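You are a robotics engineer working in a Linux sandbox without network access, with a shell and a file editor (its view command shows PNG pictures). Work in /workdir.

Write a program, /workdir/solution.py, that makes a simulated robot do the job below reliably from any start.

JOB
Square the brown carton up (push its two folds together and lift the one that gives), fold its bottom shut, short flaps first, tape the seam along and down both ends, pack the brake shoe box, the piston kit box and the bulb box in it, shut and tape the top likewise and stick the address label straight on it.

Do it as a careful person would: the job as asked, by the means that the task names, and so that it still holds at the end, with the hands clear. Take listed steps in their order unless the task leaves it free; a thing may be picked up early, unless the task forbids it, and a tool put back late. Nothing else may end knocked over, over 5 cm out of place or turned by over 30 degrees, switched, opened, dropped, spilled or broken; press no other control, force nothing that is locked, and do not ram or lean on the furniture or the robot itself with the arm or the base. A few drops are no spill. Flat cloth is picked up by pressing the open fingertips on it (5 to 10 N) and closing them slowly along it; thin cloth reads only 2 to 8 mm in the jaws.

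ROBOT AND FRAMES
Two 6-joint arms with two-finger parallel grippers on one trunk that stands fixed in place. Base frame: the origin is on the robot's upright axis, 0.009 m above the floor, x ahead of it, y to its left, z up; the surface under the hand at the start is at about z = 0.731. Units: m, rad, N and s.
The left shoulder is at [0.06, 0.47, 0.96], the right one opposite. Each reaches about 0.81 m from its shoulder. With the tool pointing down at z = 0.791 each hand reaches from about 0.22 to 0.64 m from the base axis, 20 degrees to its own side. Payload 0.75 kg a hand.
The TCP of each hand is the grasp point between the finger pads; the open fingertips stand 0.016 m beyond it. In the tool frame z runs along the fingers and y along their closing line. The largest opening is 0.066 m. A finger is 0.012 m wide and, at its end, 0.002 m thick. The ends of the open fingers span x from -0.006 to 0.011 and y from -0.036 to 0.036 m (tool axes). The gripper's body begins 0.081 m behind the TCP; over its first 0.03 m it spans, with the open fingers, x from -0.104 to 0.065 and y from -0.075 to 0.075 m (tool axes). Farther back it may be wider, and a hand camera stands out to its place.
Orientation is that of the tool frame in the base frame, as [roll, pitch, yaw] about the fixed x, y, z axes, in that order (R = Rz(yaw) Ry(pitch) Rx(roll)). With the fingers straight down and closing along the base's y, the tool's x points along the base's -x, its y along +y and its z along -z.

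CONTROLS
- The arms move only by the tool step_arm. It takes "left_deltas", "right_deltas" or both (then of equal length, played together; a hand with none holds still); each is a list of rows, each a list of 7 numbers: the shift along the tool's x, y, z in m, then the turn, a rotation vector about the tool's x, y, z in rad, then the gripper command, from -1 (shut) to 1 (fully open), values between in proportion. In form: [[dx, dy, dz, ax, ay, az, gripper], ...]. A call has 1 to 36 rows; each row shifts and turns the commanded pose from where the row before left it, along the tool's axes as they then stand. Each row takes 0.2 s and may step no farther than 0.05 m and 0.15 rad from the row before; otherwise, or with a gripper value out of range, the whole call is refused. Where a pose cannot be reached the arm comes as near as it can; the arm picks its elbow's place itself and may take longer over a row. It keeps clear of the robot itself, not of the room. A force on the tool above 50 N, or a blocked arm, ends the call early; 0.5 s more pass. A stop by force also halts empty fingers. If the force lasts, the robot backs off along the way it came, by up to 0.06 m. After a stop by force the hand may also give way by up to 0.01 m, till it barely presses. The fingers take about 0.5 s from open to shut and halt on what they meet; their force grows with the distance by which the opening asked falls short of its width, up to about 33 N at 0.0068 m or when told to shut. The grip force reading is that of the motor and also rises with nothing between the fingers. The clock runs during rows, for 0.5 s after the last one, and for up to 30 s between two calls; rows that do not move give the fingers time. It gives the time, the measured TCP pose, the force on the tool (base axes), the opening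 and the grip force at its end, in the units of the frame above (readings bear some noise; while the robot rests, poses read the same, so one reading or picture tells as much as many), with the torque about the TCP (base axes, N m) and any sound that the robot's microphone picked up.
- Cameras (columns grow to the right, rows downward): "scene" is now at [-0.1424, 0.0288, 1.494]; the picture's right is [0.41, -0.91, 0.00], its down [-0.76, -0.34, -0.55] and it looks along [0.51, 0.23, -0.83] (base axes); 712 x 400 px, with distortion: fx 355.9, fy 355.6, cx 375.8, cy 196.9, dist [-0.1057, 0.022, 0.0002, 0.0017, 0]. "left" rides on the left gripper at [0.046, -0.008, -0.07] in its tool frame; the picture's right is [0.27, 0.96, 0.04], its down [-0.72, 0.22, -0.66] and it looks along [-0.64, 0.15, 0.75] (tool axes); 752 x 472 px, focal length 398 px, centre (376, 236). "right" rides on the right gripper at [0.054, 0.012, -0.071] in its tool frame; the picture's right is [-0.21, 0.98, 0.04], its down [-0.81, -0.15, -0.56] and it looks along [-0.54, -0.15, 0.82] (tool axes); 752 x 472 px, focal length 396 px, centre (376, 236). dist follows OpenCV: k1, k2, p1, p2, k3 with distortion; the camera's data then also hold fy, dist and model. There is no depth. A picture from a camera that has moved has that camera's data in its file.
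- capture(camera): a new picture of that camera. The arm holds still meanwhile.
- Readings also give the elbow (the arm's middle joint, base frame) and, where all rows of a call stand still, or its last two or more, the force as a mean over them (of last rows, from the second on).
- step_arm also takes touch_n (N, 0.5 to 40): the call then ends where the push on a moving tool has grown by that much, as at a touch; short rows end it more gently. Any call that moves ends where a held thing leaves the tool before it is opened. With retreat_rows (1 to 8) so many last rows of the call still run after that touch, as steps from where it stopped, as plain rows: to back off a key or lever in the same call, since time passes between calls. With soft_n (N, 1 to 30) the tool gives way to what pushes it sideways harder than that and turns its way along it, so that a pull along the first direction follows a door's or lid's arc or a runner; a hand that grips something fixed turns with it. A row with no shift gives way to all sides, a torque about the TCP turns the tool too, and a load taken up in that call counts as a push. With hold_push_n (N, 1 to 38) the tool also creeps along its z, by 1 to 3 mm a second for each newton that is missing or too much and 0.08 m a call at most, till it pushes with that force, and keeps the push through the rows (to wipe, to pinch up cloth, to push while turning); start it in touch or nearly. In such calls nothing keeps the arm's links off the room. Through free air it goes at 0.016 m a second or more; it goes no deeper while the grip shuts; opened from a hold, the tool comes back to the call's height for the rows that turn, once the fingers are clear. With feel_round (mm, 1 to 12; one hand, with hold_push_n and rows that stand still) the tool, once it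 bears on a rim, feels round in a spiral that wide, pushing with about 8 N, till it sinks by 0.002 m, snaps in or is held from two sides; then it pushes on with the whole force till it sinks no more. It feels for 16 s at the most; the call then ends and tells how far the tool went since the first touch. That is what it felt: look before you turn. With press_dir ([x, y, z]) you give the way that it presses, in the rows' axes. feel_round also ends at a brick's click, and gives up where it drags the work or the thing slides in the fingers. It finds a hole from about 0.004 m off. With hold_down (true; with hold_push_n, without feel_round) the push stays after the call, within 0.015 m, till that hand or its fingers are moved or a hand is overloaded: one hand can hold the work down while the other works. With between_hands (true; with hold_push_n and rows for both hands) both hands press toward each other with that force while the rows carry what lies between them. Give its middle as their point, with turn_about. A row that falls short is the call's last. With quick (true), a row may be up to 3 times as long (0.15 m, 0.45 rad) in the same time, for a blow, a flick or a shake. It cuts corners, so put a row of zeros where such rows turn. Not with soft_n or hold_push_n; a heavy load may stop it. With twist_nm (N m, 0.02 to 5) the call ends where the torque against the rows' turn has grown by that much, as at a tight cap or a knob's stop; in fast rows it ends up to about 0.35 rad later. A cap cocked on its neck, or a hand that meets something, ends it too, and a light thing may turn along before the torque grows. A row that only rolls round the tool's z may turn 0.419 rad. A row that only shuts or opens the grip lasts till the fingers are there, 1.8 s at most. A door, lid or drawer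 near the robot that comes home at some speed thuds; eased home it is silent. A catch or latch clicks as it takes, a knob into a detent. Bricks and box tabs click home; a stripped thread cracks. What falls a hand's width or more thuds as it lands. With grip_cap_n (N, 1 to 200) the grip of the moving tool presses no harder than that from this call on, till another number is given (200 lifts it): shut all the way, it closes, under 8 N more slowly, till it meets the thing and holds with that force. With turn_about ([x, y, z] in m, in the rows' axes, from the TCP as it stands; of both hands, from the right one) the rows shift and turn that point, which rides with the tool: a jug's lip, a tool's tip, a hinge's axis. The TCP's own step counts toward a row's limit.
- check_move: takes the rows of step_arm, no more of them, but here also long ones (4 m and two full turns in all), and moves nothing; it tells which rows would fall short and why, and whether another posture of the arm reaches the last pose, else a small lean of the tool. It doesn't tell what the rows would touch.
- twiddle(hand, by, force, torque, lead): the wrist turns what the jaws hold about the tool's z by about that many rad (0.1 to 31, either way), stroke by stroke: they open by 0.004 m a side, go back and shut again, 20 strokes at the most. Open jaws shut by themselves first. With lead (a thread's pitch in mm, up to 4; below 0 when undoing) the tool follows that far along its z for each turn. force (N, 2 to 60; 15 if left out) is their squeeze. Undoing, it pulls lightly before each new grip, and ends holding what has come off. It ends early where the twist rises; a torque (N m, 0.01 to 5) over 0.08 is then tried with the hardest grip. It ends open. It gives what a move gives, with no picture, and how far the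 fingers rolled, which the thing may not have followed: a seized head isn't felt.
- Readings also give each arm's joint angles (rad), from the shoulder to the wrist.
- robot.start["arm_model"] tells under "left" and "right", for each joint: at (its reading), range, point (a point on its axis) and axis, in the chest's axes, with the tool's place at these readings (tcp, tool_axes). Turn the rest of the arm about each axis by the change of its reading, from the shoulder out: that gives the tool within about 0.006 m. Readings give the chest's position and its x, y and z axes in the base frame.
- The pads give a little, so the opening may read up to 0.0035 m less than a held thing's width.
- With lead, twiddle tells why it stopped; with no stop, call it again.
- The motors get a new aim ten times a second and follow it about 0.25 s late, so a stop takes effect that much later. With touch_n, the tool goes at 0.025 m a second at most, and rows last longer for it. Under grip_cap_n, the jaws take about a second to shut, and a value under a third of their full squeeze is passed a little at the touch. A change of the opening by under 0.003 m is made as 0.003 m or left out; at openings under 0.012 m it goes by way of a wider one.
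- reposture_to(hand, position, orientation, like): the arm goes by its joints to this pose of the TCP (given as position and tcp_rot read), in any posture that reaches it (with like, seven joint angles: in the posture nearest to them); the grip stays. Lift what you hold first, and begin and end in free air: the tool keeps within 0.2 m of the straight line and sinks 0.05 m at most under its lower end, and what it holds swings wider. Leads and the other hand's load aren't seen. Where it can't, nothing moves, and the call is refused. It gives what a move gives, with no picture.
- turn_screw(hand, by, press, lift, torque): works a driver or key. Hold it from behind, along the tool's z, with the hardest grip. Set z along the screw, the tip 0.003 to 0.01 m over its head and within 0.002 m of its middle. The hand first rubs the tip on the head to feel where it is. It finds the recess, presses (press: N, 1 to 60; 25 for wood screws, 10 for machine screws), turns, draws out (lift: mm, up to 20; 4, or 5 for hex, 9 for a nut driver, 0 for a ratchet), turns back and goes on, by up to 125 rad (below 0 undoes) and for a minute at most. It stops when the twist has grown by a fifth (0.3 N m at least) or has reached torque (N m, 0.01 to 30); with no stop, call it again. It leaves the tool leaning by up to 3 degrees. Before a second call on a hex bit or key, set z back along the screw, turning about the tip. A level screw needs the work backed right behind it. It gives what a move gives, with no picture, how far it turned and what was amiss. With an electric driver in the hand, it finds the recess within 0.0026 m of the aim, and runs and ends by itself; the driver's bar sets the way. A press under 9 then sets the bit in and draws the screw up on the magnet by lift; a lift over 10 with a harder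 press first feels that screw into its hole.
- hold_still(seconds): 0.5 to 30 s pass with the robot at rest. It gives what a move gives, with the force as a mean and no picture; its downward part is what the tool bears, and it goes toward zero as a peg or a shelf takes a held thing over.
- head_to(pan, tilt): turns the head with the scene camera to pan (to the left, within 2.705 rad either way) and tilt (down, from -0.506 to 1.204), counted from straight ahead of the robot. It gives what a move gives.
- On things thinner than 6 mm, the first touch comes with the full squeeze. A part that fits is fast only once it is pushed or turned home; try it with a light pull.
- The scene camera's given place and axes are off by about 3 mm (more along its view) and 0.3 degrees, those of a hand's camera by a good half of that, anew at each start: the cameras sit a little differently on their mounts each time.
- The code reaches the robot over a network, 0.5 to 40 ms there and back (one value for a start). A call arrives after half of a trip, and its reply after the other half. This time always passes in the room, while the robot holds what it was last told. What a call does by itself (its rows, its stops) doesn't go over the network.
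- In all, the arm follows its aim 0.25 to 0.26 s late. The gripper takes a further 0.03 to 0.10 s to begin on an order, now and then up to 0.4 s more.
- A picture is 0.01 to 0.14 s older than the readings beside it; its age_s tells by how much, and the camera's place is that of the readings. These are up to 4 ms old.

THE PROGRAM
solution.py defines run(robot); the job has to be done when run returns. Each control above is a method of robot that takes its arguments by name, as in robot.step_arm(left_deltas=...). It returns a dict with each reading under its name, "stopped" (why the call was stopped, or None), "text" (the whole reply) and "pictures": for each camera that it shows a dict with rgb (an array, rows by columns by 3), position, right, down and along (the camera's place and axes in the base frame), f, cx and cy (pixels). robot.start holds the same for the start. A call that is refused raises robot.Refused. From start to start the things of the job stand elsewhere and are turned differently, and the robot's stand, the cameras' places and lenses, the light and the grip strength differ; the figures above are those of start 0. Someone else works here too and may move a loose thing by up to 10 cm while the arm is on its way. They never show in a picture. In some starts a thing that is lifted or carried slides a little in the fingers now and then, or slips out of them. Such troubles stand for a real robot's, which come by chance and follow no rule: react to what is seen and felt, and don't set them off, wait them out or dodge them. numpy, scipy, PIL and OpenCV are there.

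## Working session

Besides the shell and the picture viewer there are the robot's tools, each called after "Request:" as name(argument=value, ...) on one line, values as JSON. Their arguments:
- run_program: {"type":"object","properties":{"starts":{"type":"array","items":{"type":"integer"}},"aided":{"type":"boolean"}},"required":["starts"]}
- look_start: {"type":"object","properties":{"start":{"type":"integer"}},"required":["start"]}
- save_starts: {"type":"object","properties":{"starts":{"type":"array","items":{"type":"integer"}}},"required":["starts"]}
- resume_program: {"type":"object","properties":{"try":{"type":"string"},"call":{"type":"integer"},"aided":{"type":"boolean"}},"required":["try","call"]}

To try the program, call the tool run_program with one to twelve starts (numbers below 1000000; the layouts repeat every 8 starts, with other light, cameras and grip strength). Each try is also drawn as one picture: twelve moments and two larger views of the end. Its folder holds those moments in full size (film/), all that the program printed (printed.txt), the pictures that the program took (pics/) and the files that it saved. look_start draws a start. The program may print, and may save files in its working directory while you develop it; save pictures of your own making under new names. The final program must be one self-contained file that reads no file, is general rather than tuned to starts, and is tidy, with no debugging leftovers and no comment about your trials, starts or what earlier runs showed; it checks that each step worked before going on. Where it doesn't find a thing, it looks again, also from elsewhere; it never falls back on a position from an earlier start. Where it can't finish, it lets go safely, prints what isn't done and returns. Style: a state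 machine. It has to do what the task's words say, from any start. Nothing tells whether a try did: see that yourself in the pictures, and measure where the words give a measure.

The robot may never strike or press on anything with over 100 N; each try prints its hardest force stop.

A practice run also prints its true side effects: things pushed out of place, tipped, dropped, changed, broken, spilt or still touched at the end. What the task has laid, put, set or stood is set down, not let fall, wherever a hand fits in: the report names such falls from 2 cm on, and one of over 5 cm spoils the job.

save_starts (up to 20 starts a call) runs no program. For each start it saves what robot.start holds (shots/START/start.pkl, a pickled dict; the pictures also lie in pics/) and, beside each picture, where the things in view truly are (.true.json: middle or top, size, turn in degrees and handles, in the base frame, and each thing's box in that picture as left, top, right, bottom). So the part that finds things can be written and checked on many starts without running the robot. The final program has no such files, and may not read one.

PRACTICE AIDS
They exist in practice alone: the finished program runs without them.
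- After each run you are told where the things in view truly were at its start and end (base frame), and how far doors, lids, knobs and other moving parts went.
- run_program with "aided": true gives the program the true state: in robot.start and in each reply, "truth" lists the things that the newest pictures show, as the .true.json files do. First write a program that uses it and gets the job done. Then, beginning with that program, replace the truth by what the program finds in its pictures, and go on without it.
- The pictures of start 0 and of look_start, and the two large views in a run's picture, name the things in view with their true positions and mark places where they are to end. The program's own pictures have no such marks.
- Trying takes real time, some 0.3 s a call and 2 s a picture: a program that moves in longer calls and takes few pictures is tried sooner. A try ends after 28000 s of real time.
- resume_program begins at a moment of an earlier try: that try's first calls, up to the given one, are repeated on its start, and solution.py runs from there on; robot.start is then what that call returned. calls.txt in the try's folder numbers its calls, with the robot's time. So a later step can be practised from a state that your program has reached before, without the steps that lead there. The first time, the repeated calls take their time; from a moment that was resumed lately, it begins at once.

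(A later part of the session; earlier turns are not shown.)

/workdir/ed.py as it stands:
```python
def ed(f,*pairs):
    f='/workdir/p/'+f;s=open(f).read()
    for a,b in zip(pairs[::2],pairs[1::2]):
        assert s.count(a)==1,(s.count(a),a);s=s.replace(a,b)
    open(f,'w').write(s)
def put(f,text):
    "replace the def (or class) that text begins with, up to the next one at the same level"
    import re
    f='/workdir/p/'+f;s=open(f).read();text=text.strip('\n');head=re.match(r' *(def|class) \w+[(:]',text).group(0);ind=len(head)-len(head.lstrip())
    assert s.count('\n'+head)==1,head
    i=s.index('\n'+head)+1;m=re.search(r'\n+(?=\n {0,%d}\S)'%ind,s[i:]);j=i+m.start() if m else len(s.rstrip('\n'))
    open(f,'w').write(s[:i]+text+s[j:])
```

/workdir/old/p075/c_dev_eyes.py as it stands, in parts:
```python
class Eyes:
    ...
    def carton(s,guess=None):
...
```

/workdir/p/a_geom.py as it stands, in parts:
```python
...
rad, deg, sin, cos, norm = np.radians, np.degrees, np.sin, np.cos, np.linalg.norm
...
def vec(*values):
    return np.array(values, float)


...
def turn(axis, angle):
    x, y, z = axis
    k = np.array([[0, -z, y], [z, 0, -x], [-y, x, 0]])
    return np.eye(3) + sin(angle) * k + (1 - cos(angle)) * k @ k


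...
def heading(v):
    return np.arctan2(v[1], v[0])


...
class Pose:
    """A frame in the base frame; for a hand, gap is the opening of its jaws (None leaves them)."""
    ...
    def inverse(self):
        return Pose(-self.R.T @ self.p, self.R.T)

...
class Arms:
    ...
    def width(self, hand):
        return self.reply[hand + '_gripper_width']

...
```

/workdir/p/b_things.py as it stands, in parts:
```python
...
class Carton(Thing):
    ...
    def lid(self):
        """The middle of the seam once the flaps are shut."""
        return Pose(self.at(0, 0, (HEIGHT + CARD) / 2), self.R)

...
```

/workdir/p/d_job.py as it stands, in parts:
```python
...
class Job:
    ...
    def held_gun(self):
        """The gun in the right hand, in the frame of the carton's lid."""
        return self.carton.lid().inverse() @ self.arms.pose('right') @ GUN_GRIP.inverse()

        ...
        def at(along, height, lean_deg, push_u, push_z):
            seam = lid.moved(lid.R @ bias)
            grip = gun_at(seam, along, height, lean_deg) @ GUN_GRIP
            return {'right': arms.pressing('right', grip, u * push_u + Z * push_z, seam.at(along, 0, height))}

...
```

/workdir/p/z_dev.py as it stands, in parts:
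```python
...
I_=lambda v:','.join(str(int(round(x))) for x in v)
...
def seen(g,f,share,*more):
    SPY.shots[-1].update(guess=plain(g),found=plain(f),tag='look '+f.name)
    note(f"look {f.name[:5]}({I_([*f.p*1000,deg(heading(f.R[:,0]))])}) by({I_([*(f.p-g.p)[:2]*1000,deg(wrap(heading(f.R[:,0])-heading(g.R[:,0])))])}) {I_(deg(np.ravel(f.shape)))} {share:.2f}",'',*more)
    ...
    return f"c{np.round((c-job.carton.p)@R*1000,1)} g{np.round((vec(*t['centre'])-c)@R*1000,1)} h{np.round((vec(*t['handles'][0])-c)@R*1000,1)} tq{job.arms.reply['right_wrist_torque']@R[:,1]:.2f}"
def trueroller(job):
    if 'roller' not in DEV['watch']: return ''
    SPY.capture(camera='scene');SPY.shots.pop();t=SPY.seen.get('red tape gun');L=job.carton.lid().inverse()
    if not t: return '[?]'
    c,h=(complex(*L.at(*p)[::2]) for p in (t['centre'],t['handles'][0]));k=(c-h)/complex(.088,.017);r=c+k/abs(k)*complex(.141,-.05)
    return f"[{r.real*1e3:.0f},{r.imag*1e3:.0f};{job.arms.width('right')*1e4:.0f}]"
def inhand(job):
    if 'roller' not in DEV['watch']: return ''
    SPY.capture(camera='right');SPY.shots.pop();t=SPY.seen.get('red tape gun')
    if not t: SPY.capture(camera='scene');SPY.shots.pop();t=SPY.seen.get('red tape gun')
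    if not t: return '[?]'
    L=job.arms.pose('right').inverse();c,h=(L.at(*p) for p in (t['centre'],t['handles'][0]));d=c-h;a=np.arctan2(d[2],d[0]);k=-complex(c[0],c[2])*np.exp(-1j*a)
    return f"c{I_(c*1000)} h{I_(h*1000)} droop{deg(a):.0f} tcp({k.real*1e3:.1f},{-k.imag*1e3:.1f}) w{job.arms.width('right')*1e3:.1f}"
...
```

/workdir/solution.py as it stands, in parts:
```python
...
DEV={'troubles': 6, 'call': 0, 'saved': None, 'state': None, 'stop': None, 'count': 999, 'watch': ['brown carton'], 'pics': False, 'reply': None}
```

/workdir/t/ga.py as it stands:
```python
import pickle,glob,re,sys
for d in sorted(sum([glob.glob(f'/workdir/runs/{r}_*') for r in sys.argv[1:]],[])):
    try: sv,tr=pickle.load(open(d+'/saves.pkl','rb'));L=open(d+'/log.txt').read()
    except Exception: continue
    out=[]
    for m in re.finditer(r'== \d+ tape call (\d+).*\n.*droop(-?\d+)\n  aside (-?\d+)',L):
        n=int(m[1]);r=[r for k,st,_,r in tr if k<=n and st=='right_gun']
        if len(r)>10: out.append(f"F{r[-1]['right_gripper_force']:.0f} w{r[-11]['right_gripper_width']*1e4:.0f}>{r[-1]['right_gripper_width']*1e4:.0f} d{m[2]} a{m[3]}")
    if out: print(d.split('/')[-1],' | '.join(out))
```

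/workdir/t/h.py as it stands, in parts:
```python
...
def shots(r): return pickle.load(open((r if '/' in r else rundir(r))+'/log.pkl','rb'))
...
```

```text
truly, at the end (base frame, m): brown carton middle [0.484, -0.067, 0.799], turned -56.0 degrees; address label middle [0.421, -0.112, 0.851], turned -145.0 degrees; brown carton back top flap middle [0.391, -0.136, 0.849], turned to 90.3 degrees (shut 90.0, open 0.0); brown carton right top flap middle [0.462, -0.174, 0.846], turned to 90.0 degrees (shut 90.0, open 0.0); brown carton back wall middle [0.359, -0.157, 0.799], turned to 91.9 degrees (shut 90.0, open 0.0); brown carton right wall middle [0.484, -0.205, 0.799], turned to 88.1 degrees (shut 90.0, open 0.0); brown carton front top flap middle [0.452, -0.088, 0.849], turned to 90.3 degrees (shut 90.0, open 0.0); red tape gun middle [0.496, -0.426, 0.776], turned 27.0 degrees; brown carton left top flap middle [0.381, -0.05, 0.846], turned to 90.0 degrees (shut 90.0, open 0.0)
truly, parts that move: brown carton back bottom flap turns from 90 (shut) to 0 (open) degrees: 0 at the start, -1.1 to 90.3 on the way, 90 at the end; brown carton back wall turns from 90 (shut) to 0 (open) degrees: 178 at the start, 45 to 178 on the way, 91.9 at the end; brown carton front bottom flap turns from 90 (shut) to 0 (open) degrees: 0 at the start, -0.6 to 90.3 on the way, 90 at the end; brown carton left bottom flap turns from 90 (shut) to 0 (open) degrees: 0 at the start, 0 to 133.1 on the way, 89.8 at the end; brown carton left wall turns from 90 (shut) to 0 (open) degrees: 2 at the start, 2 to 135 on the way, 88.1 at the end; brown carton back top flap turns from 90 (shut) to 0 (open) degrees: 0 at the start, -1.3 to 90.3 on the way, 90.3 at the end; brown carton front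 top flap turns from 90 (shut) to 0 (open) degrees: 0 at the start, -1.7 to 90.3 on the way, 90.3 at the end; brown carton left top flap turns from 90 (shut) to 0 (open) degrees: 0 at the start, 0 to 121.6 on the way, 90 at the end
take_gun: stopped in row 1 (right hand): the force on the tool passed its limit at 50 N (the readings are from after the stop); the commanded pose is now the measured one

start 51: the program ran to its end; ended at 1216 s after 600 calls; force stops 0; side effects: none; picture: runs/144_start51/film.png
truly, at the start (base frame, m): brown carton middle [0.428, 0.043, 0.735], turned -87.0 degrees; brake shoe box middle [0.302, 0.265, 0.755], turned -77.0 degrees; brown carton inside top [0.383, 0.041, 0.811], turned -87.0 degrees; piston kit box middle [0.388, 0.317, 0.757], turned -77.0 degrees; bulb box middle [0.465, 0.276, 0.753], turned -92.0 degrees; address label middle [0.573, 0.283, 0.808], turned -82.0 degrees; brown carton front bottom flap middle [0.339, 0.038, 0.735], turned to 0.0 degrees (shut 90.0, open 0.0); brown carton left bottom flap middle [0.341, 0.074, 0.741], turned to 0.0 degrees (shut 90.0, open 0.0); brown carton left wall middle [0.426, 0.078, 0.741], turned to 2.0 degrees (shut 90.0, open 0.0); brown carton back bottom flap middle [0.348, -0.111, 0.744], turned to 0.0 degrees (shut 90.0, open 0.0); brown carton back wall middle [0.436, -0.106, 0.744], turned to 178.0 degrees (shut 90.0, open 0.0); brown carton left top flap middle [0.511, 0.083, 0.741], turned to 0.0 degrees (shut 90.0, open 0.0); brown carton front top flap middle [0.516, 0.049, 0.735], turned to 0.0 degrees (shut 90.0, open 0.0); brown carton back top flap middle [0.525, -0.101, 0.744], turned to 0.0 degrees (shut 90.0, open 0.0);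 carton leaflet middle [0.701, -0.019, 0.866], turned -90.0 degrees; label feeder middle [0.598, 0.287, 0.77], turned -82.0 degrees
truly, at the end (base frame, m): brown carton middle [0.477, -0.069, 0.785], turned -57.0 degrees; address label middle [0.409, -0.111, 0.838], turned -147.0 degrees; brown carton right top flap middle [0.452, -0.173, 0.832], turned to 90.0 degrees (shut 90.0, open 0.0); brown carton back top flap middle [0.38, -0.132, 0.836], turned to 90.3 degrees (shut 90.0, open 0.0); brown carton back wall middle [0.348, -0.153, 0.785], turned to 90.5 degrees (shut 90.0, open 0.0); brown carton right wall middle [0.473, -0.205, 0.785], turned to 89.5 degrees (shut 90.0, open 0.0); brown carton front top flap middle [0.445, -0.09, 0.836], turned to 90.3 degrees (shut 90.0, open 0.0); brown carton left top flap middle [0.373, -0.049, 0.832], turned to 90.0 degrees (shut 90.0, open 0.0); red tape gun middle [0.518, -0.353, 0.762], turned -8.0 degrees
truly, parts that move: brown carton front bottom flap turns from 90 (shut) to 0 (open) degrees: 0 at the start, 0 to 90.3 on the way, 90 at the end; brown carton left bottom flap turns from 90 (shut) to 0 (open) degrees: 0 at the start, -0.2 to 133.6 on the way, 89.9 at the end; brown carton left wall turns from 90 (shut) to 0 (open) degrees: 2 at the start, 2 to 135 on the way, 89.5 at the end; brown carton back bottom flap turns from 90 (shut) to 0 (open) degrees: 0 at the start, -0.6 to 90.3 on the way, 90 at the end; brown carton back wall turns from 90 (shut) to 0 (open) degrees: 178 at the start, 45 to 178 on the way, 90.5 at the end; brown carton left top flap turns from 90 (shut) to 0 (open) degrees: 0 at the start, 0 to 122.3 on the way, 90 at the end; brown carton front top flap turns from 90 (shut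) to 0 (open) degrees: 0 at the start, -0.8 to 90.3 on the way, 90.3 at the end; brown carton back top flap turns from 90 (shut) to 0 (open) degrees: 0 at the start, -2.2 to 90.3 on the way, 90.3 at the end
pick_box: stopped in row 10 (left hand): the held thing left the tool; the commanded pose is now the measured one

start 52: the program ran to its end; ended at 1619 s after 800 calls; force stops 0; side effects: none; picture: runs/144_start52/film.png
truly, at the start (base frame, m): brown carton middle [0.413, -0.099, 0.747], turned -83.0 degrees; brake shoe box middle [0.404, 0.141, 0.767], turned -93.0 degrees; brown carton inside top [0.369, -0.105, 0.824], turned -83.0 degrees; piston kit box middle [0.57, 0.072, 0.769], turned 48.0 degrees; bulb box middle [0.506, 0.172, 0.765], turned 95.0 degrees; address label middle [0.685, 0.166, 0.82], turned -104.0 degrees; brown carton front bottom flap middle [0.325, -0.11, 0.747], turned to 0.0 degrees (shut 90.0, open 0.0); brown carton left bottom flap middle [0.324, -0.075, 0.754], turned to 0.0 degrees (shut 90.0, open 0.0); brown carton left wall middle [0.408, -0.064, 0.754], turned to 2.0 degrees (shut 90.0, open 0.0); brown carton back bottom flap middle [0.344, -0.259, 0.756], turned to 0.0 degrees (shut 90.0, open 0.0); brown carton back wall middle [0.432, -0.248, 0.756], turned to 178.0 degrees (shut 90.0, open 0.0); brown carton left top flap middle [0.493, -0.053, 0.754], turned to 0.0 degrees (shut 90.0, open 0.0); brown carton front top flap middle [0.501, -0.088, 0.747], turned to 0.0 degrees (shut 90.0, open 0.0); brown carton back top flap middle [0.52, -0.236, 0.756], turned to 0.0 degrees (shut 90.0, open 0.0); red tape gun middle [0.388, -0.441, 0.774], turned -45.0 degrees; carton leaflet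 middle [0.744, -0.19, 0.878], turned -105.0 degrees
truly, at the end (base frame, m): address label middle [0.406, -0.123, 0.85], turned -151.0 degrees; brown carton right top flap middle [0.443, -0.182, 0.844], turned to 90.0 degrees (shut 90.0, open 0.0); brown carton back top flap middle [0.373, -0.137, 0.848], turned to 90.3 degrees (shut 90.0, open 0.0); red tape gun middle [0.384, -0.442, 0.774], turned -46.0 degrees; brown carton right wall middle [0.461, -0.215, 0.798], turned to 89.8 degrees (shut 90.0, open 0.0); brown carton back wall middle [0.34, -0.156, 0.798], turned to 90.2 degrees (shut 90.0, open 0.0); brown carton front top flap middle [0.44, -0.098, 0.848], turned to 90.3 degrees (shut 90.0, open 0.0); brown carton left top flap middle [0.37, -0.053, 0.844], turned to 90.0 degrees (shut 90.0, open 0.0)
truly, parts that move: brown carton front bottom flap turns from 90 (shut) to 0 (open) degrees: 0 at the start, -0.3 to 90.3 on the way, 90 at the end; brown carton left bottom flap turns from 90 (shut) to 0 (open) degrees: 0 at the start, 0 to 127.9 on the way, 89.8 at the end; brown carton left wall turns from 90 (shut) to 0 (open) degrees: 2 at the start, 2 to 135 on the way, 89.8 at the end; brown carton back bottom flap turns from 90 (shut) to 0 (open) degrees: 0 at the start, -1.2 to 90.3 on the way, 90 at the end; brown carton back wall turns from 90 (shut) to 0 (open) degrees: 178 at the start, 45 to 178 on the way, 90.2 at the end; brown carton left top flap turns from 90 (shut) to 0 (open) degrees: 0 at the start, 0 to 121.6 on the way, 90 at the end; brown carton front top flap turns from 90 (shut) to 0 (open) degrees: 0 at the start, -0.2 to 90.3 on the way, 90.3 at the end; brown carton back top flap turns from 90 (shut) to 0 (open) degrees: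 0 at the start, -1.4 to 90.3 on the way, 90.3 at the end
check_tape: the tape does not run along the whole seam and down both ends
check_tape: the tape does not run along the whole seam and down both ends

start 112: the program ran to its end; ended at 1173 s after 573 calls; force stops 0; side effects: none; picture: runs/144_start112/film.png
truly, at the start (base frame, m): brown carton middle [0.451, -0.078, 0.733], turned -102.0 degrees; brake shoe box middle [0.369, 0.165, 0.751], turned -101.0 degrees; brown carton inside top [0.407, -0.068, 0.81], turned -102.0 degrees; piston kit box middle [0.481, 0.194, 0.752], turned -119.0 degrees; bulb box middle [0.538, 0.12, 0.749], turned -104.0 degrees; address label middle [0.648, 0.125, 0.806], turned -102.0 degrees; brown carton back bottom flap middle [0.333, -0.205, 0.742], turned to 0.0 degrees (shut 90.0, open 0.0); brown carton front bottom flap middle [0.364, -0.059, 0.733], turned to 0.0 degrees (shut 90.0, open 0.0); brown carton left bottom flap middle [0.375, -0.025, 0.74], turned to 0.0 degrees (shut 90.0, open 0.0); brown carton back wall middle [0.42, -0.224, 0.742], turned to 178.0 degrees (shut 90.0, open 0.0); brown carton left wall middle [0.459, -0.043, 0.74], turned to 2.0 degrees (shut 90.0, open 0.0); brown carton back top flap middle [0.506, -0.243, 0.742], turned to 0.0 degrees (shut 90.0, open 0.0); brown carton front top flap middle [0.538, -0.096, 0.733], turned to 0.0 degrees (shut 90.0, open 0.0); brown carton left top flap middle [0.542, -0.061, 0.74], turned to 0.0 degrees (shut 90.0, open 0.0); label feeder middle [0.674, 0.12, 0.769], turned -102.0 degrees
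truly, at the end (base frame, m): address label middle [0.417, -0.12, 0.836], turned -148.0 degrees; brown carton right top flap middle [0.458, -0.182, 0.83], turned to 90.0 degrees (shut 90.0, open 0.0); brown carton back top flap middle [0.387, -0.139, 0.834], turned to 90.3 degrees (shut 90.0, open 0.0); brown carton back wall middle [0.355, -0.159, 0.783], turned to 90.3 degrees (shut 90.0, open 0.0); red tape gun middle [0.398, -0.45, 0.76], turned -70.0 degrees; brown carton right wall middle [0.478, -0.214, 0.783], turned to 89.7 degrees (shut 90.0, open 0.0); brown carton front top flap middle [0.453, -0.098, 0.834], turned to 90.3 degrees (shut 90.0, open 0.0); brown carton left top flap middle [0.381, -0.056, 0.83], turned to 90.0 degrees (shut 90.0, open 0.0)
truly, parts that move: brown carton back bottom flap turns from 90 (shut) to 0 (open) degrees: 0 at the start, -1.5 to 90.3 on the way, 90 at the end; brown carton front bottom flap turns from 90 (shut) to 0 (open) degrees: 0 at the start, 0 to 90.3 on the way, 90 at the end; brown carton left bottom flap turns from 90 (shut) to 0 (open) degrees: 0 at the start, 0 to 129.2 on the way, 89.8 at the end; brown carton back wall turns from 90 (shut) to 0 (open) degrees: 178 at the start, 45 to 178 on the way, 90.3 at the end; brown carton left wall turns from 90 (shut) to 0 (open) degrees: 2 at the start, 2 to 135 on the way, 89.7 at the end; brown carton back top flap turns from 90 (shut) to 0 (open) degrees: 0 at the start, -1.1 to 90.3 on the way, 90.3 at the end; brown carton front top flap turns from 90 (shut) to 0 (open) degrees: 0 at the start, -1 to 90.3 on the way, 90.3 at the end; brown carton left top flap turns from 90 (shut) to 0 (open) degrees: 0 at the start, 0 to 122 on the way, 90 at the end

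start 113: the program ran to its end; ended at 1394 s after 665 calls; force stops 0; side effects: none; picture: runs/144_start113/film.png
truly, at the start (base frame, m): brake shoe box middle [0.297, 0.317, 0.769], turned -70.0 degrees; brown carton inside top [0.302, 0.033, 0.827], turned -64.0 degrees; piston kit box middle [0.38, 0.297, 0.77], turned -79.0 degrees; bulb box middle [0.448, 0.305, 0.767], turned -91.0 degrees; address label middle [0.546, 0.308, 0.824], turned -106.0 degrees; brown carton left wall middle [0.326, 0.084, 0.757], turned to 2.0 degrees (shut 90.0, open 0.0); brown carton back wall middle [0.408, -0.082, 0.759], turned to 178.0 degrees (shut 90.0, open 0.0); brown carton front bottom flap middle [0.262, 0.014, 0.75], turned to 0.0 degrees (shut 90.0, open 0.0); brown carton left bottom flap middle [0.25, 0.047, 0.757], turned to 0.0 degrees (shut 90.0, open 0.0); brown carton front top flap middle [0.422, 0.092, 0.75], turned to 0.0 degrees (shut 90.0, open 0.0); brown carton back bottom flap middle [0.328, -0.121, 0.759], turned to 0.0 degrees (shut 90.0, open 0.0); brown carton left top flap middle [0.403, 0.122, 0.757], turned to 0.0 degrees (shut 90.0, open 0.0); brown carton back top flap middle [0.488, -0.042, 0.759], turned to 0.0 degrees (shut 90.0, open 0.0); carton leaflet middle [0.689, -0.02, 0.881], turned -89.0 degrees; label feeder middle [0.571, 0.301, 0.786], turned -106.0 degrees; red tape gun middle [0.474, -0.348, 0.777], turned 41.0 degrees
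truly, at the end (base frame, m): address label middle [0.421, -0.097, 0.853], turned -145.0 degrees; brown carton right top flap middle [0.462, -0.156, 0.848], turned to 90.0 degrees (shut 90.0, open 0.0); brown carton back top flap middle [0.389, -0.118, 0.851], turned to 90.3 degrees (shut 90.0, open 0.0); brown carton back wall middle [0.357, -0.14, 0.801], turned to 90.3 degrees (shut 90.0, open 0.0); red tape gun middle [0.483, -0.338, 0.777], turned 39.0 degrees; brown carton right wall middle [0.484, -0.188, 0.801], turned to 89.7 degrees (shut 90.0, open 0.0); brown carton front top flap middle [0.452, -0.073, 0.851], turned to 90.3 degrees (shut 90.0, open 0.0); brown carton left top flap middle [0.379, -0.035, 0.848], turned to 90.0 degrees (shut 90.0, open 0.0); label feeder middle [0.571, 0.301, 0.786], turned -106.0 degrees
truly, parts that move: brown carton left wall turns from 90 (shut) to 0 (open) degrees: 2 at the start, 2 to 134.3 on the way, 89.7 at the end; brown carton back wall turns from 90 (shut) to 0 (open) degrees: 178 at the start, 45.7 to 178 on the way, 90.3 at the end; brown carton front bottom flap turns from 90 (shut) to 0 (open) degrees: 0 at the start, 0 to 90.3 on the way, 90 at the end; brown carton left bottom flap turns from 90 (shut) to 0 (open) degrees: 0 at the start, 0 to 129 on the way, 89.8 at the end; brown carton front top flap turns from 90 (shut) to 0 (open) degrees: 0 at the start, -0.8 to 90.3 on the way, 90.3 at the end; brown carton back bottom flap turns from 90 (shut) to 0 (open) degrees: 0 at the start, -0.7 to 90.3 on the way, 90 at the end; brown carton left top flap turns from 90 (shut) to 0 (open) degrees: 0 at the start, 0 to 121.5 on the way, 90 at the end; brown carton back top flap turns from 90 (shut) to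 0 (open) degrees: 0 at the start, -2.2 to 90.3 on the way, 90.3 at the end
pick_box: the brake shoe box has moved
tape: the tape gun does not hang straight in the jaws

start 114: the program ran to its end; ended at 1197 s after 583 calls; force stops 0; side effects: none; picture: runs/144_start114/film.png
truly, at the start (base frame, m): brown carton middle [0.442, -0.044, 0.735], turned -92.0 degrees; brake shoe box middle [0.481, 0.22, 0.755], turned -77.0 degrees; brown carton inside top [0.398, -0.042, 0.812], turned -92.0 degrees; piston kit box middle [0.571, 0.183, 0.756], turned -102.0 degrees; bulb box middle [0.65, 0.227, 0.753], turned -93.0 degrees; address label middle [0.742, 0.218, 0.809], turned -97.0 degrees; brown carton left bottom flap middle [0.359, -0.005, 0.742], turned to 0.0 degrees (shut 90.0, open 0.0); brown carton front bottom flap middle [0.353, -0.04, 0.735], turned to 0.0 degrees (shut 90.0, open 0.0); brown carton back bottom flap middle [0.347, -0.19, 0.744], turned to 0.0 degrees (shut 90.0, open 0.0); brown carton left wall middle [0.444, -0.009, 0.742], turned to 2.0 degrees (shut 90.0, open 0.0); brown carton back wall middle [0.436, -0.194, 0.744], turned to 178.0 degrees (shut 90.0, open 0.0); brown carton left top flap middle [0.529, -0.012, 0.742], turned to 0.0 degrees (shut 90.0, open 0.0); brown carton front top flap middle [0.531, -0.048, 0.735], turned to 0.0 degrees (shut 90.0, open 0.0); brown carton back top flap middle [0.525, -0.197, 0.744], turned to 0.0 degrees (shut 90.0, open 0.0); label feeder middle [0.767, 0.215, 0.771], turned -97.0 degrees
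truly, at the end (base frame, m): address label middle [0.42, -0.121, 0.838], turned -148.0 degrees; brown carton right top flap middle [0.457, -0.184, 0.833], turned to 90.0 degrees (shut 90.0, open 0.0); brown carton back top flap middle [0.389, -0.143, 0.836], turned to 90.3 degrees (shut 90.0, open 0.0); brown carton back wall middle [0.356, -0.162, 0.786], turned to 92.0 degrees (shut 90.0, open 0.0); brown carton right wall middle [0.478, -0.217, 0.786], turned to 88.0 degrees (shut 90.0, open 0.0); brown carton front top flap middle [0.452, -0.099, 0.836], turned to 90.3 degrees (shut 90.0, open 0.0); brown carton left top flap middle [0.384, -0.057, 0.833], turned to 90.0 degrees (shut 90.0, open 0.0); red tape gun middle [0.531, -0.429, 0.762], turned -29.0 degrees
truly, parts that move: brown carton left bottom flap turns from 90 (shut) to 0 (open) degrees: 0 at the start, 0 to 129.2 on the way, 89.8 at the end; brown carton front bottom flap turns from 90 (shut) to 0 (open) degrees: 0 at the start, 0 to 90.3 on the way, 90 at the end; brown carton back bottom flap turns from 90 (shut) to 0 (open) degrees: 0 at the start, -0.6 to 90.3 on the way, 90 at the end; brown carton left wall turns from 90 (shut) to 0 (open) degrees: 2 at the start, 2 to 135 on the way, 88 at the end; brown carton back wall turns from 90 (shut) to 0 (open) degrees: 178 at the start, 45 to 178 on the way, 92 at the end; brown carton left top flap turns from 90 (shut) to 0 (open) degrees: 0 at the start, 0 to 121.9 on the way, 90 at the end; brown carton front top flap turns from 90 (shut) to 0 (open) degrees: 0 at the start, -0.9 to 90.3 on the way, 90.3 at the end; brown carton back top flap turns from 90 (shut) to 0 (open) degrees: 0 at the start, -2.2 to 90.3 on the way, 90.3 at the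 end

start 115: the program ran to its end; ended at 1182 s after 575 calls; force stops 0; side effects: none; picture: runs/144_start115/film.png
truly, at the start (base frame, m): brown carton middle [0.428, 0.043, 0.735], turned -87.0 degrees; brake shoe box middle [0.302, 0.265, 0.755], turned -77.0 degrees; brown carton inside top [0.383, 0.041, 0.811], turned -87.0 degrees; piston kit box middle [0.388, 0.317, 0.757], turned -77.0 degrees; bulb box middle [0.465, 0.276, 0.753], turned -92.0 degrees; address label middle [0.573, 0.283, 0.808], turned -82.0 degrees; brown carton front bottom flap middle [0.339, 0.038, 0.735], turned to 0.0 degrees (shut 90.0, open 0.0); brown carton left bottom flap middle [0.341, 0.074, 0.741], turned to 0.0 degrees (shut 90.0, open 0.0); brown carton back bottom flap middle [0.348, -0.111, 0.744], turned to 0.0 degrees (shut 90.0, open 0.0); brown carton left wall middle [0.426, 0.078, 0.741], turned to 2.0 degrees (shut 90.0, open 0.0); brown carton back wall middle [0.436, -0.106, 0.744], turned to 178.0 degrees (shut 90.0, open 0.0); brown carton left top flap middle [0.511, 0.083, 0.741], turned to 0.0 degrees (shut 90.0, open 0.0); brown carton front top flap middle [0.516, 0.049, 0.735], turned to 0.0 degrees (shut 90.0, open 0.0); brown carton back top flap middle [0.525, -0.101, 0.744], turned to 0.0 degrees (shut 90.0, open 0.0); label feeder middle [0.598, 0.287, 0.77], turned -82.0 degrees; carton leaflet middle [0.701, -0.019, 0.866], turned -90.0 degrees
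truly, at the end (base frame, m): address label middle [0.407, -0.102, 0.838], turned -146.0 degrees; brown carton right top flap middle [0.451, -0.162, 0.832], turned to 90.0 degrees (shut 90.0, open 0.0); brown carton back top flap middle [0.379, -0.123, 0.836], turned to 90.3 degrees (shut 90.0, open 0.0); brown carton back wall middle [0.348, -0.144, 0.785], turned to 91.0 degrees (shut 90.0, open 0.0); brown carton right wall middle [0.473, -0.194, 0.785], turned to 89.0 degrees (shut 90.0, open 0.0); brown carton front top flap middle [0.442, -0.078, 0.836], turned to 90.3 degrees (shut 90.0, open 0.0); red tape gun middle [0.507, -0.351, 0.762], turned -6.0 degrees; brown carton left top flap middle [0.37, -0.039, 0.832], turned to 90.0 degrees (shut 90.0, open 0.0); label feeder middle [0.598, 0.287, 0.77], turned -82.0 degrees
truly, parts that move: brown carton front bottom flap turns from 90 (shut) to 0 (open) degrees: 0 at the start, 0 to 90.3 on the way, 90 at the end; brown carton left bottom flap turns from 90 (shut) to 0 (open) degrees: 0 at the start, -0.1 to 132.4 on the way, 89.9 at the end; brown carton back bottom flap turns from 90 (shut) to 0 (open) degrees: 0 at the start, 0 to 90.3 on the way, 90 at the end; brown carton left wall turns from 90 (shut) to 0 (open) degrees: 2 at the start, 2 to 135 on the way, 89 at the end; brown carton back wall turns from 90 (shut) to 0 (open) degrees: 178 at the start, 45 to 178 on the way, 91 at the end; brown carton left top flap turns from 90 (shut) to 0 (open) degrees: 0 at the start, 0 to 123.1 on the way, 90 at the end; brown carton front top flap turns from 90 (shut) to 0 (open) degrees: 0 at the start, -1.2 to 90.3 on the way, 90.3 at the end; brown carton back top flap turns from 90 (shut) to 0 (open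) degrees: 0 at the start, -1.9 to 90.3 on the way, 90.3 at the end

start 116: the program ran to its end; ended at 1174 s after 581 calls; force stops 0; side effects: none; picture: runs/144_start116/film.png
truly, at the start (base frame, m): brown carton middle [0.413, -0.099, 0.747], turned -83.0 degrees; brake shoe box middle [0.404, 0.141, 0.767], turned -93.0 degrees; brown carton inside top [0.369, -0.105, 0.824], turned -83.0 degrees; piston kit box middle [0.57, 0.072, 0.769], turned 48.0 degrees; bulb box middle [0.506, 0.171, 0.765], turned 95.0 degrees; address label middle [0.685, 0.166, 0.82], turned -104.0 degrees; brown carton left bottom flap middle [0.324, -0.075, 0.754], turned to 0.0 degrees (shut 90.0, open 0.0); brown carton front bottom flap middle [0.325, -0.11, 0.747], turned to 0.0 degrees (shut 90.0, open 0.0); brown carton left wall middle [0.408, -0.064, 0.754], turned to 2.0 degrees (shut 90.0, open 0.0); brown carton back bottom flap middle [0.344, -0.259, 0.756], turned to 0.0 degrees (shut 90.0, open 0.0); brown carton left top flap middle [0.493, -0.054, 0.754], turned to 0.0 degrees (shut 90.0, open 0.0); brown carton back wall middle [0.432, -0.248, 0.756], turned to 178.0 degrees (shut 90.0, open 0.0); brown carton front top flap middle [0.501, -0.088, 0.747], turned to 0.0 degrees (shut 90.0, open 0.0); brown carton back top flap middle [0.52, -0.237, 0.756], turned to 0.0 degrees (shut 90.0, open 0.0)
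truly, at the end (base frame, m): brown carton middle [0.487, -0.075, 0.798], turned -58.0 degrees; address label middle [0.423, -0.117, 0.85], turned -147.0 degrees; brown carton back top flap middle [0.39, -0.138, 0.848], turned to 90.3 degrees (shut 90.0, open 0.0); brown carton right top flap middle [0.461, -0.179, 0.844], turned to 90.0 degrees (shut 90.0, open 0.0); red tape gun middle [0.39, -0.44, 0.774], turned -47.0 degrees; brown carton back wall middle [0.357, -0.158, 0.798], turned to 90.7 degrees (shut 90.0, open 0.0); brown carton right wall middle [0.482, -0.211, 0.798], turned to 89.3 degrees (shut 90.0, open 0.0); brown carton front top flap middle [0.454, -0.095, 0.848], turned to 90.3 degrees (shut 90.0, open 0.0); brown carton left top flap middle [0.383, -0.054, 0.844], turned to 90.0 degrees (shut 90.0, open 0.0)
truly, parts that move: brown carton left bottom flap turns from 90 (shut) to 0 (open) degrees: 0 at the start, 0 to 129.1 on the way, 89.8 at the end; brown carton front bottom flap turns from 90 (shut) to 0 (open) degrees: 0 at the start, 0 to 90.3 on the way, 90 at the end; brown carton left wall turns from 90 (shut) to 0 (open) degrees: 2 at the start, 2 to 135 on the way, 89.3 at the end; brown carton back bottom flap turns from 90 (shut) to 0 (open) degrees: 0 at the start, -1.6 to 90.3 on the way, 90 at the end; brown carton left top flap turns from 90 (shut) to 0 (open) degrees: 0 at the start, -0.1 to 121.4 on the way, 90 at the end; brown carton back wall turns from 90 (shut) to 0 (open) degrees: 178 at the start, 45 to 178 on the way, 90.7 at the end; brown carton front top flap turns from 90 (shut) to 0 (open) degrees: 0 at the start, -1.8 to 90.3 on the way, 90.3 at the end; brown carton back top flap turns from 90 (shut) to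 0 (open) degrees: 0 at the start, -2 to 90.3 on the way, 90.3 at the end

start 119: the program ran to its end; ended at 1171 s after 580 calls; force stops 0; side effects: none; picture: runs/144_start119/film.png
truly, at the start (base frame, m): brown carton middle [0.45, -0.101, 0.735], turned -104.0 degrees; brake shoe box middle [0.383, 0.111, 0.753], turned -89.0 degrees; brown carton inside top [0.406, -0.091, 0.812], turned -104.0 degrees; piston kit box middle [0.535, 0.115, 0.755], turned 61.0 degrees; bulb box middle [0.459, 0.134, 0.751], turned 67.0 degrees; address label middle [0.654, 0.095, 0.808], turned -104.0 degrees; brown carton back bottom flap middle [0.327, -0.225, 0.744], turned to 0.0 degrees (shut 90.0, open 0.0); brown carton front bottom flap middle [0.363, -0.08, 0.735], turned to 0.0 degrees (shut 90.0, open 0.0); brown carton back wall middle [0.413, -0.247, 0.744], turned to 178.0 degrees (shut 90.0, open 0.0); brown carton left bottom flap middle [0.376, -0.047, 0.742], turned to 0.0 degrees (shut 90.0, open 0.0); brown carton left wall middle [0.458, -0.067, 0.742], turned to 2.0 degrees (shut 90.0, open 0.0); brown carton back top flap middle [0.499, -0.269, 0.744], turned to 0.0 degrees (shut 90.0, open 0.0); brown carton front top flap middle [0.536, -0.123, 0.735], turned to 0.0 degrees (shut 90.0, open 0.0); brown carton left top flap middle [0.54, -0.088, 0.742], turned to 0.0 degrees (shut 90.0, open 0.0); label feeder middle [0.679, 0.088, 0.771], turned -104.0 degrees
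truly, at the end (base frame, m): address label middle [0.42, -0.123, 0.838], turned -148.0 degrees; brown carton right top flap middle [0.46, -0.185, 0.832], turned to 90.0 degrees (shut 90.0, open 0.0); brown carton back top flap middle [0.389, -0.143, 0.836], turned to 90.3 degrees (shut 90.0, open 0.0); brown carton back wall middle [0.356, -0.163, 0.785], turned to 90.4 degrees (shut 90.0, open 0.0); brown carton right wall middle [0.48, -0.218, 0.785], turned to 89.6 degrees (shut 90.0, open 0.0); brown carton front top flap middle [0.454, -0.102, 0.836], turned to 90.3 degrees (shut 90.0, open 0.0); red tape gun middle [0.41, -0.513, 0.762], turned -113.0 degrees; brown carton left top flap middle [0.383, -0.059, 0.832], turned to 90.0 degrees (shut 90.0, open 0.0)
truly, parts that move: brown carton back bottom flap turns from 90 (shut) to 0 (open) degrees: 0 at the start, -0.1 to 90.3 on the way, 90 at the end; brown carton front bottom flap turns from 90 (shut) to 0 (open) degrees: 0 at the start, 0 to 90.3 on the way, 90 at the end; brown carton back wall turns from 90 (shut) to 0 (open) degrees: 178 at the start, 45 to 178 on the way, 90.4 at the end; brown carton left bottom flap turns from 90 (shut) to 0 (open) degrees: 0 at the start, 0 to 129 on the way, 89.8 at the end; brown carton left wall turns from 90 (shut) to 0 (open) degrees: 2 at the start, 2 to 135 on the way, 89.6 at the end; brown carton back top flap turns from 90 (shut) to 0 (open) degrees: 0 at the start, -2.4 to 90.3 on the way, 90.3 at the end; brown carton front top flap turns from 90 (shut) to 0 (open) degrees: 0 at the start, -1.2 to 90.3 on the way, 90.3 at the end; brown carton left top flap turns from 90 (shut) to 0 (open) degrees: 0 at the start, -0.1 to 121.7 on the way, 90 at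 the end
```

```bash
cd /workdir && ./LS 144 | cut -c1-200; python3 t/ga.py 144
```

```text
144_start101: == 47 done call 629 t=1299
207:  STOP 457 stopped in row 1 (right hand): the force on the tool passed its limit at 50 N (the readings are from after the stop); the commanded pose is now the measured one
208:  [103] TROUBLE stopped in row 1 (right hand): the force on the tool passed its limit at 50 N (the readings are from after the stop); the commanded pose is now the measured one r(442,-486,763) lag
144_start104: == 71 done call 918 t=1839
92:  [52] TROUBLE the tape does not run along the whole seam and down both ends |
136:  [69] TROUBLE the tape does not run along the whole seam and down both ends |
180:  [86] TROUBLE the tape does not run along the whole seam and down both ends |
245:  [114] TROUBLE the brake shoe box has moved |
144_start106: == 46 done call 617 t=1256
14:  [25] TROUBLE the carton has come up flat |
144_start110: == 43 done call 581 t=1196
144_start112: == 41 done call 573 t=1173
144_start113: == 50 done call 665 t=1394
112:  [65] TROUBLE the brake shoe box has moved |
221:  [112] TROUBLE the tape gun does not hang straight in the jaws r(595,-333,1050) lag(0,1,1) F(1,0,0) w20 |
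144_start114: == 43 done call 583 t=1197
144_start115: == 41 done call 575 t=1182
144_start116: == 43 done call 581 t=1174
144_start119: == 43 done call 580 t=1171
144_start51: == 44 done call 600 t=1216
114:  STOP 303 stopped in row 10 (left hand): the held thing left the tool; the commanded pose is now the measured one
115:  [65] TROUBLE stopped in row 10 (left hand): the held thing left the tool; the commanded pose is now the measured one |
144_start52: == 61 done call 800 t=1619
91:  [52] TROUBLE the tape does not run along the whole seam and down both ends |
135:  [69] TROUBLE the tape does not run along the whole seam and down both ends |
144_start101 F21 w193>183 d-0 a15 | F21 w192>184 d-1 a9
144_start104 F23 w193>184 d0 a10 | F23 w191>186 d2 a5 | F23 w191>186 d2 a7 | F23 w191>184 d5 a15 | F23 w193>186 d3 a6
144_start106 F26 w194>189 d3 a0 | F26 w194>189 d3 a1
144_start110 F28 w195>190 d-0 a-1 | F28 w195>185 d2 a7
144_start112 F30 w196>192 d1 a3 | F30 w196>196 d0 a1
144_start113 F33 w194>186 d4 a4 | F33 w205>205 d3 a-3 | F34 w184>182 d4 a5
144_start114 F24 w193>189 d0 a5 | F24 w193>189 d0 a1
144_start115 F21 w198>193 d-1 a3 | F21 w193>193 d-1 a0
144_start116 F21 w193>187 d1 a9 | F21 w193>187 d0 a12
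144_start119 F33 w197>192 d3 a2 | F32 w192>188 d3 a0
144_start51 F21 w193>186 d0 a6 | F21 w193>186 d0 a3
144_start52 F22 w193>187 d1 a8 | F21 w193>186 d1 a7 | F21 w193>187 d1 a6 | F22 w193>186 d1 a6
```

```bash
cd /workdir && cp -r p old/p144; for s in 104 52; do echo "# $s"; grep -E "^  (roll|tape|aside)" runs/144_start$s/log.txt | awk '/aside/{printf "%s ",$2;next} /roll/{print "";print;next} {n=split($2,a,",");s="";for(i=1;i<=n;i++)s=s (a[i]<95.5?"#":".");printf "%s ",s}' | head -7; echo; done | cut -c1-520; ./LG 144_start101 34 37 200 | grep -A8 take_gun | sed 's/sq9.*//' | head -12; ./LG 144_start113 36 38 200 | sed 's/sq9.*droop/droop/; /inhand/d'
```

```text
# 104
10 2 -2 0 -5 -8 
  roll 146,-41>-1,-3,-3 126,-43>0,-4,-2r 126,-40>0,-4,-3 126,-26>-1,-4,-6r 126,-12>-2,-3,-4 126,-3>-1,-2,-4 130,32>-1,-2,-1 103,32>-1,-1,1 101,12>2,-2,0r 88,20>1,-3,0 86,12>1,0,0r 75,12>4,0,-1 50,12>4,2,-1r 0,12>4,10,-2rr -60,12>5,11,-4r -95,12>4,15,-5 -109,12>6,15,-4 -108,14>-1,13,-5 -144,12>5,12,-5s -144,-5>5,16,-5 -126,-9>7,17,0r -126,-8>8,17,-1 -126,-28>9,14,-1r -126,-40>12,12,-2 -126,-40>16,13,-2s
...........######################### ##### ##### 5 6 -2 -3 -8 -8 
  roll 146,-41>-1,2,-4 126,-43>-1,1,-3 126,-40>-2,0,-4 126,-26>-2,0,-5r 126,-12>-2,0,-4r 126,-3>-2,0,-5r 130,32>-3,1,-2 103,32>-1,3,1 101,12>1,-2,0r 88,20>-1,-4,0 86,12>0,-2,0r 75,12>4,0,-2 50,12>5,7,-1r 0,12>3,14,-3rr -60,12>6,14,-4rr -95,12>6,17,-4r -111,12>7,18,-4 -108,14>0,17,-5 -144,12>3,16,-6 -144,-5>6,18,-4 -126,-9>6,20,-2sr -126,-11>7,19,-1r -126,-25>9,17,-3r -126,-44>12,16,-3 -126,-44>15,18,-1
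....################################ ##### ##### 7 2 1 0 -4 -9 
  roll 146,-41>0,0,-3 126,-43>-3,-2,-5 126,-40>-4,-3,-5 126,-26>-4,-2,-5r 126,-12>-4,-2,-5r 126,-3>-4,-2,-6 130,32>-3,-2,-1 103,32>-1,-2,1 101,12>-1,-2,-1r 88,20>-2,-2,-3 86,12>-1,0,-2r 75,12>3,0,-2 50,12>4,1,-3r 0,12>4,10,-5rr -60,12>5,10,-7r -95,12>5,13,-6 -110,12>5,14,-5 -108,14>-2,11,-7 -144,12>6,10,-6s -144,-5>8,15,-3 -126,-9>8,16,-2r -126,-11>9,16,1r -126,-25>12,13,-3r -126,-39>14,11,-3! -126,-39>16,12,-3
....################################ ##### ##### 15 -1 -2 -3 -8 -6 

# 52
8 7 3 -2 -5 -9 
  roll 146,-41>1,-1,-2 126,-43>-3,-2,-4r 126,-40>-4,-2,-3 126,-26>-4,-2,-5r 126,-12>-4,-2,-4 126,-3>-5,-2,-5r 130,32>-4,-1,0 103,32>-3,-2,0 101,12>-1,-8,-4r 88,20>-3,-6,-3 86,12>0,-8,-5r 75,12>3,-6,-4 50,12>2,-3,-6r 0,12>2,6,-5rr -60,12>3,7,-5rr -95,12>4,9,-5r -109,12>-6,4,-16 -114,14>-3,8,-8 -144,12>4,5,-5 -144,-5>5,11,-3 -126,-9>10,12,-1r -126,-10>11,11,1 -126,-30>11,7,-4 -126,-47>11,7,-2 -126,-47>14,8,1s
################################### ##... ##### 7 10 1 -2 -4 -10 
  roll 146,-41>0,0,-1 126,-43>-1,-1,-1r 126,-40>-2,-1,-4 126,-26>-2,-1,-4r 126,-12>-2,-1,-4 126,-3>-2,-1,-4r 130,32>-2,0,0 103,32>0,-1,1 101,12>0,-8,-2r 88,20>0,-7,1 86,12>1,-8,-2r 75,12>4,-6,-2 50,12>4,-3,-3r 0,12>3,5,-4rr -60,12>4,7,-3rr -95,12>4,10,-4r -109,12>-5,6,-14 -114,14>-3,8,-5 -144,12>3,7,-5 -144,-5>5,10,-2 -126,-9>9,11,0r -126,-11>9,11,2 -126,-30>10,7,-5 -126,-47>9,6,-4 -126,-47>12,8,2s
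################################### ##... ##### 6 9 1 -2 -5 -8 
  roll 146,-41>0,1,-3 126,-43>-3,-1,-3 126,-40>-3,-1,-2r 126,-26>-4,-1,-4r 126,-12>-4,-1,-5 126,-3>-4,0,-5r 130,32>-4,0,1 103,32>-2,1,1 101,12>-1,-7,-3r 88,20>-1,-6,-1 86,12>1,-6,-3r 75,12>3,-5,-4 50,12>3,0,-4r 0,12>5,6,-4rr -60,12>3,7,-5rr -95,12>4,10,-5r -109,12>-6,6,-15 -115,14>-3,9,-5 -144,12>3,5,-7 -144,-5>5,11,-3 -126,-9>8,12,-1r -126,-11>9,11,0r -126,-30>10,8,-2r -126,-49>9,6,-2 -126,-49>12,9,1s
#################################### ##### ##### 6 -2 0 -5 -4 -1 

== 37 take_gun
  [107] look tape (479,-437,775,28) by(-4,-6,0) 0 0.99 | sq88 tb90 tf90 tl90 tr90 bro(484,-66,799)-56/90
  [108] look tape (480,-440,775,28) by(1,-2,0) 0 0.76 r(432,-482,853) lag(-1,0,-2) w34 | sq88 tb90 tf90 tl90 tr90 bro(484,-66,799)-56/90 confirm
   around r(433,-485,763) lag(-1,1,-2) w34 |
== 36 tape
  [111] look carto(421,-98,802,-56) by(0,0,0) 90,90,91,106,90,90 0.91 r(583,-397,1308) lag(1,0,-1) w20 | droop3
  aside -3 0.06
  [112] TROUBLE the tape gun does not hang straight in the jaws r(595,-333,1050) lag(0,1,1) w20 |
== 37 recover
== 38 check_place
  [113] look carto(420,-99,802,-55) by(-1,-1,1) 90,51,90,53,88,90 0.95 | sq90 tb52 tf52 tl87 tr87 bro(483,-51,801)-55/90
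```

```bash
cd /workdir && python3 - <<'E'
from ed import *
s=open('p/z_dev.py').read()
a=s.index('def trueroller');b=s.index('def inhand')
s=s[:a]+'''def trueroller(job):
    if 'roller' not in DEV['watch']: return ''
    SPY.capture(camera='scene');SPY.shots.pop();t=SPY.seen.get('red tape gun');L=job.carton.lid();C=SPY.T['brown carton']
    if not t: return '[?]'
    ends=[vec(*x['centre']) for n,x in SPY.seen.items() if n in [f"{e} {'top' if job.upright else 'bottom'} flap" for e in('left','right')]]
    if len(ends)==2: d=(ends[0]-ends[1])*(1,1,0);SPY.L=Pose((ends[0]+ends[1])/2+Z*.0055,turn(Z,heading(d*np.sign(d[0]))))
    L=getattr(SPY,'__dict__').get('L',L).inverse();c,h=(L.at(*p) for p in (t['centre'],t['handles'][0]));y=c[1]+(c-h)[1]*1.6;sw=deg((c-h)[1]/.088)
    c,h=complex(*c[::2]),complex(*h[::2]);k=(c-h)/complex(.088,.017);r=c+k/abs(k)*complex(.141,-.05)
    return f"[{r.real*1e3:.0f},{y*1e3:.0f},{r.imag*1e3:.0f} s{sw:.0f} yaw{deg(np.arcsin(job.held_gun().R[0,2])):.0f} w{job.arms.width('right')*1e4:.0f} F{I_(job.arms.reply['right_force']@job.carton.lid().R)}]\\n"
'''+s[b:]
open('p/z_dev.py','w').write(s)
E
./mk2 -r 144_start104 -i 11 -q -w roller -stop lift_gun
```

```text
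resume 144_start104 call 184 tape
built 1951 lines
```

Request:
resume_program(try="144_start104", call=184, aided=true)

```text
start 104: the program ran to its end; ended at 438 s after 62 calls; force stops 0; side effects: pa carton back bottom is still touched; pa gun is still touched; picture: runs/145_start104/film.png
truly, at the start (base frame, m): brown carton middle [0.451, -0.077, 0.733], turned -102.0 degrees; brake shoe box middle [0.369, 0.165, 0.751], turned -101.0 degrees; brown carton inside top [0.407, -0.068, 0.81], turned -102.0 degrees; piston kit box middle [0.481, 0.194, 0.752], turned -119.0 degrees; bulb box middle [0.538, 0.12, 0.749], turned -104.0 degrees; address label middle [0.648, 0.126, 0.806], turned -102.0 degrees; brown carton back bottom flap middle [0.333, -0.205, 0.742], turned to 0.0 degrees (shut 90.0, open 0.0); brown carton front bottom flap middle [0.364, -0.059, 0.733], turned to 0.0 degrees (shut 90.0, open 0.0); brown carton back wall middle [0.42, -0.224, 0.742], turned to 178.0 degrees (shut 90.0, open 0.0); brown carton left bottom flap middle [0.375, -0.025, 0.74], turned to 0.0 degrees (shut 90.0, open 0.0); brown carton left wall middle [0.459, -0.043, 0.74], turned to 2.0 degrees (shut 90.0, open 0.0); brown carton back top flap middle [0.506, -0.243, 0.742], turned to 0.0 degrees (shut 90.0, open 0.0); brown carton front top flap middle [0.538, -0.096, 0.733], turned to 0.0 degrees (shut 90.0, open 0.0); brown carton left top flap middle [0.542, -0.061, 0.74], turned to 0.0 degrees (shut 90.0, open 0.0); label feeder middle [0.674, 0.12, 0.769], turned -102.0 degrees; red tape gun middle [0.403, -0.457, 0.76], turned -69.0 degrees
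truly, at the end (base frame, m): brown carton middle [0.328, -0.157, 0.858], turned -55.0 degrees; brake shoe box middle [0.369, 0.165, 0.751], turned -101.0 degrees; brown carton inside top [0.39, -0.113, 0.902], turned -55.0 degrees; piston kit box middle [0.481, 0.194, 0.752], turned -119.0 degrees; bulb box middle [0.538, 0.12, 0.749], turned -104.0 degrees; address label middle [0.648, 0.126, 0.806], turned -102.0 degrees; brown carton left bottom flap middle [0.348, -0.053, 0.904], turned to 90.0 degrees (shut 90.0, open 0.0); brown carton back bottom flap middle [0.422, -0.091, 0.908], turned to 90.3 degrees (shut 90.0, open 0.0); red tape gun middle [0.303, 0.008, 1.017], turned -65.0 degrees; brown carton back wall middle [0.453, -0.069, 0.858], turned to 90.1 degrees (shut 90.0, open 0.0); brown carton left wall middle [0.326, -0.021, 0.858], turned to 89.9 degrees (shut 90.0, open 0.0); brown carton front bottom flap middle [0.359, -0.135, 0.908], turned to 90.3 degrees (shut 90.0, open 0.0); brown carton right bottom flap middle [0.433, -0.173, 0.904], turned to 90.0 degrees (shut 90.0, open 0.0); brown carton left top flap middle [0.326, -0.021, 0.773], turned to -0.0 degrees (shut 90.0, open 0.0); brown carton right wall middle [0.455, -0.205, 0.858], turned to 89.9 degrees (shut 90.0, open 0.0); brown carton front top flap middle [0.329, -0.156, 0.769], turned to 2.0 degrees (shut 90.0, open 0.0)
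truly, parts that move: brown carton back bottom flap turns from 90 (shut) to 0 (open) degrees: 0 at the start, -0.2 to 90.3 on the way, 90.3 at the end; brown carton front bottom flap turns from 90 (shut) to 0 (open) degrees: 0 at the start, 0 to 90.3 on the way, 90.3 at the end; brown carton back wall turns from 90 (shut) to 0 (open) degrees: 178 at the start, 45 to 178 on the way, 90.1 at the end; brown carton left bottom flap turns from 90 (shut) to 0 (open) degrees: 0 at the start, -0.2 to 127.9 on the way, 90 at the end; brown carton left wall turns from 90 (shut) to 0 (open) degrees: 2 at the start, 2 to 135 on the way, 89.9 at the end; brown carton back top flap turns from 90 (shut) to 0 (open) degrees: 0 at the start, -1.8 to 2.5 on the way, -0.8 at the end; brown carton front top flap turns from 90 (shut) to 0 (open) degrees: 0 at the start, -1 to 3 on the way, 2 at the end; brown carton left top flap turns from 90 (shut) to 0 (open) degrees: 0 at the start, 0 to 0 on the way, -0 at the end
```

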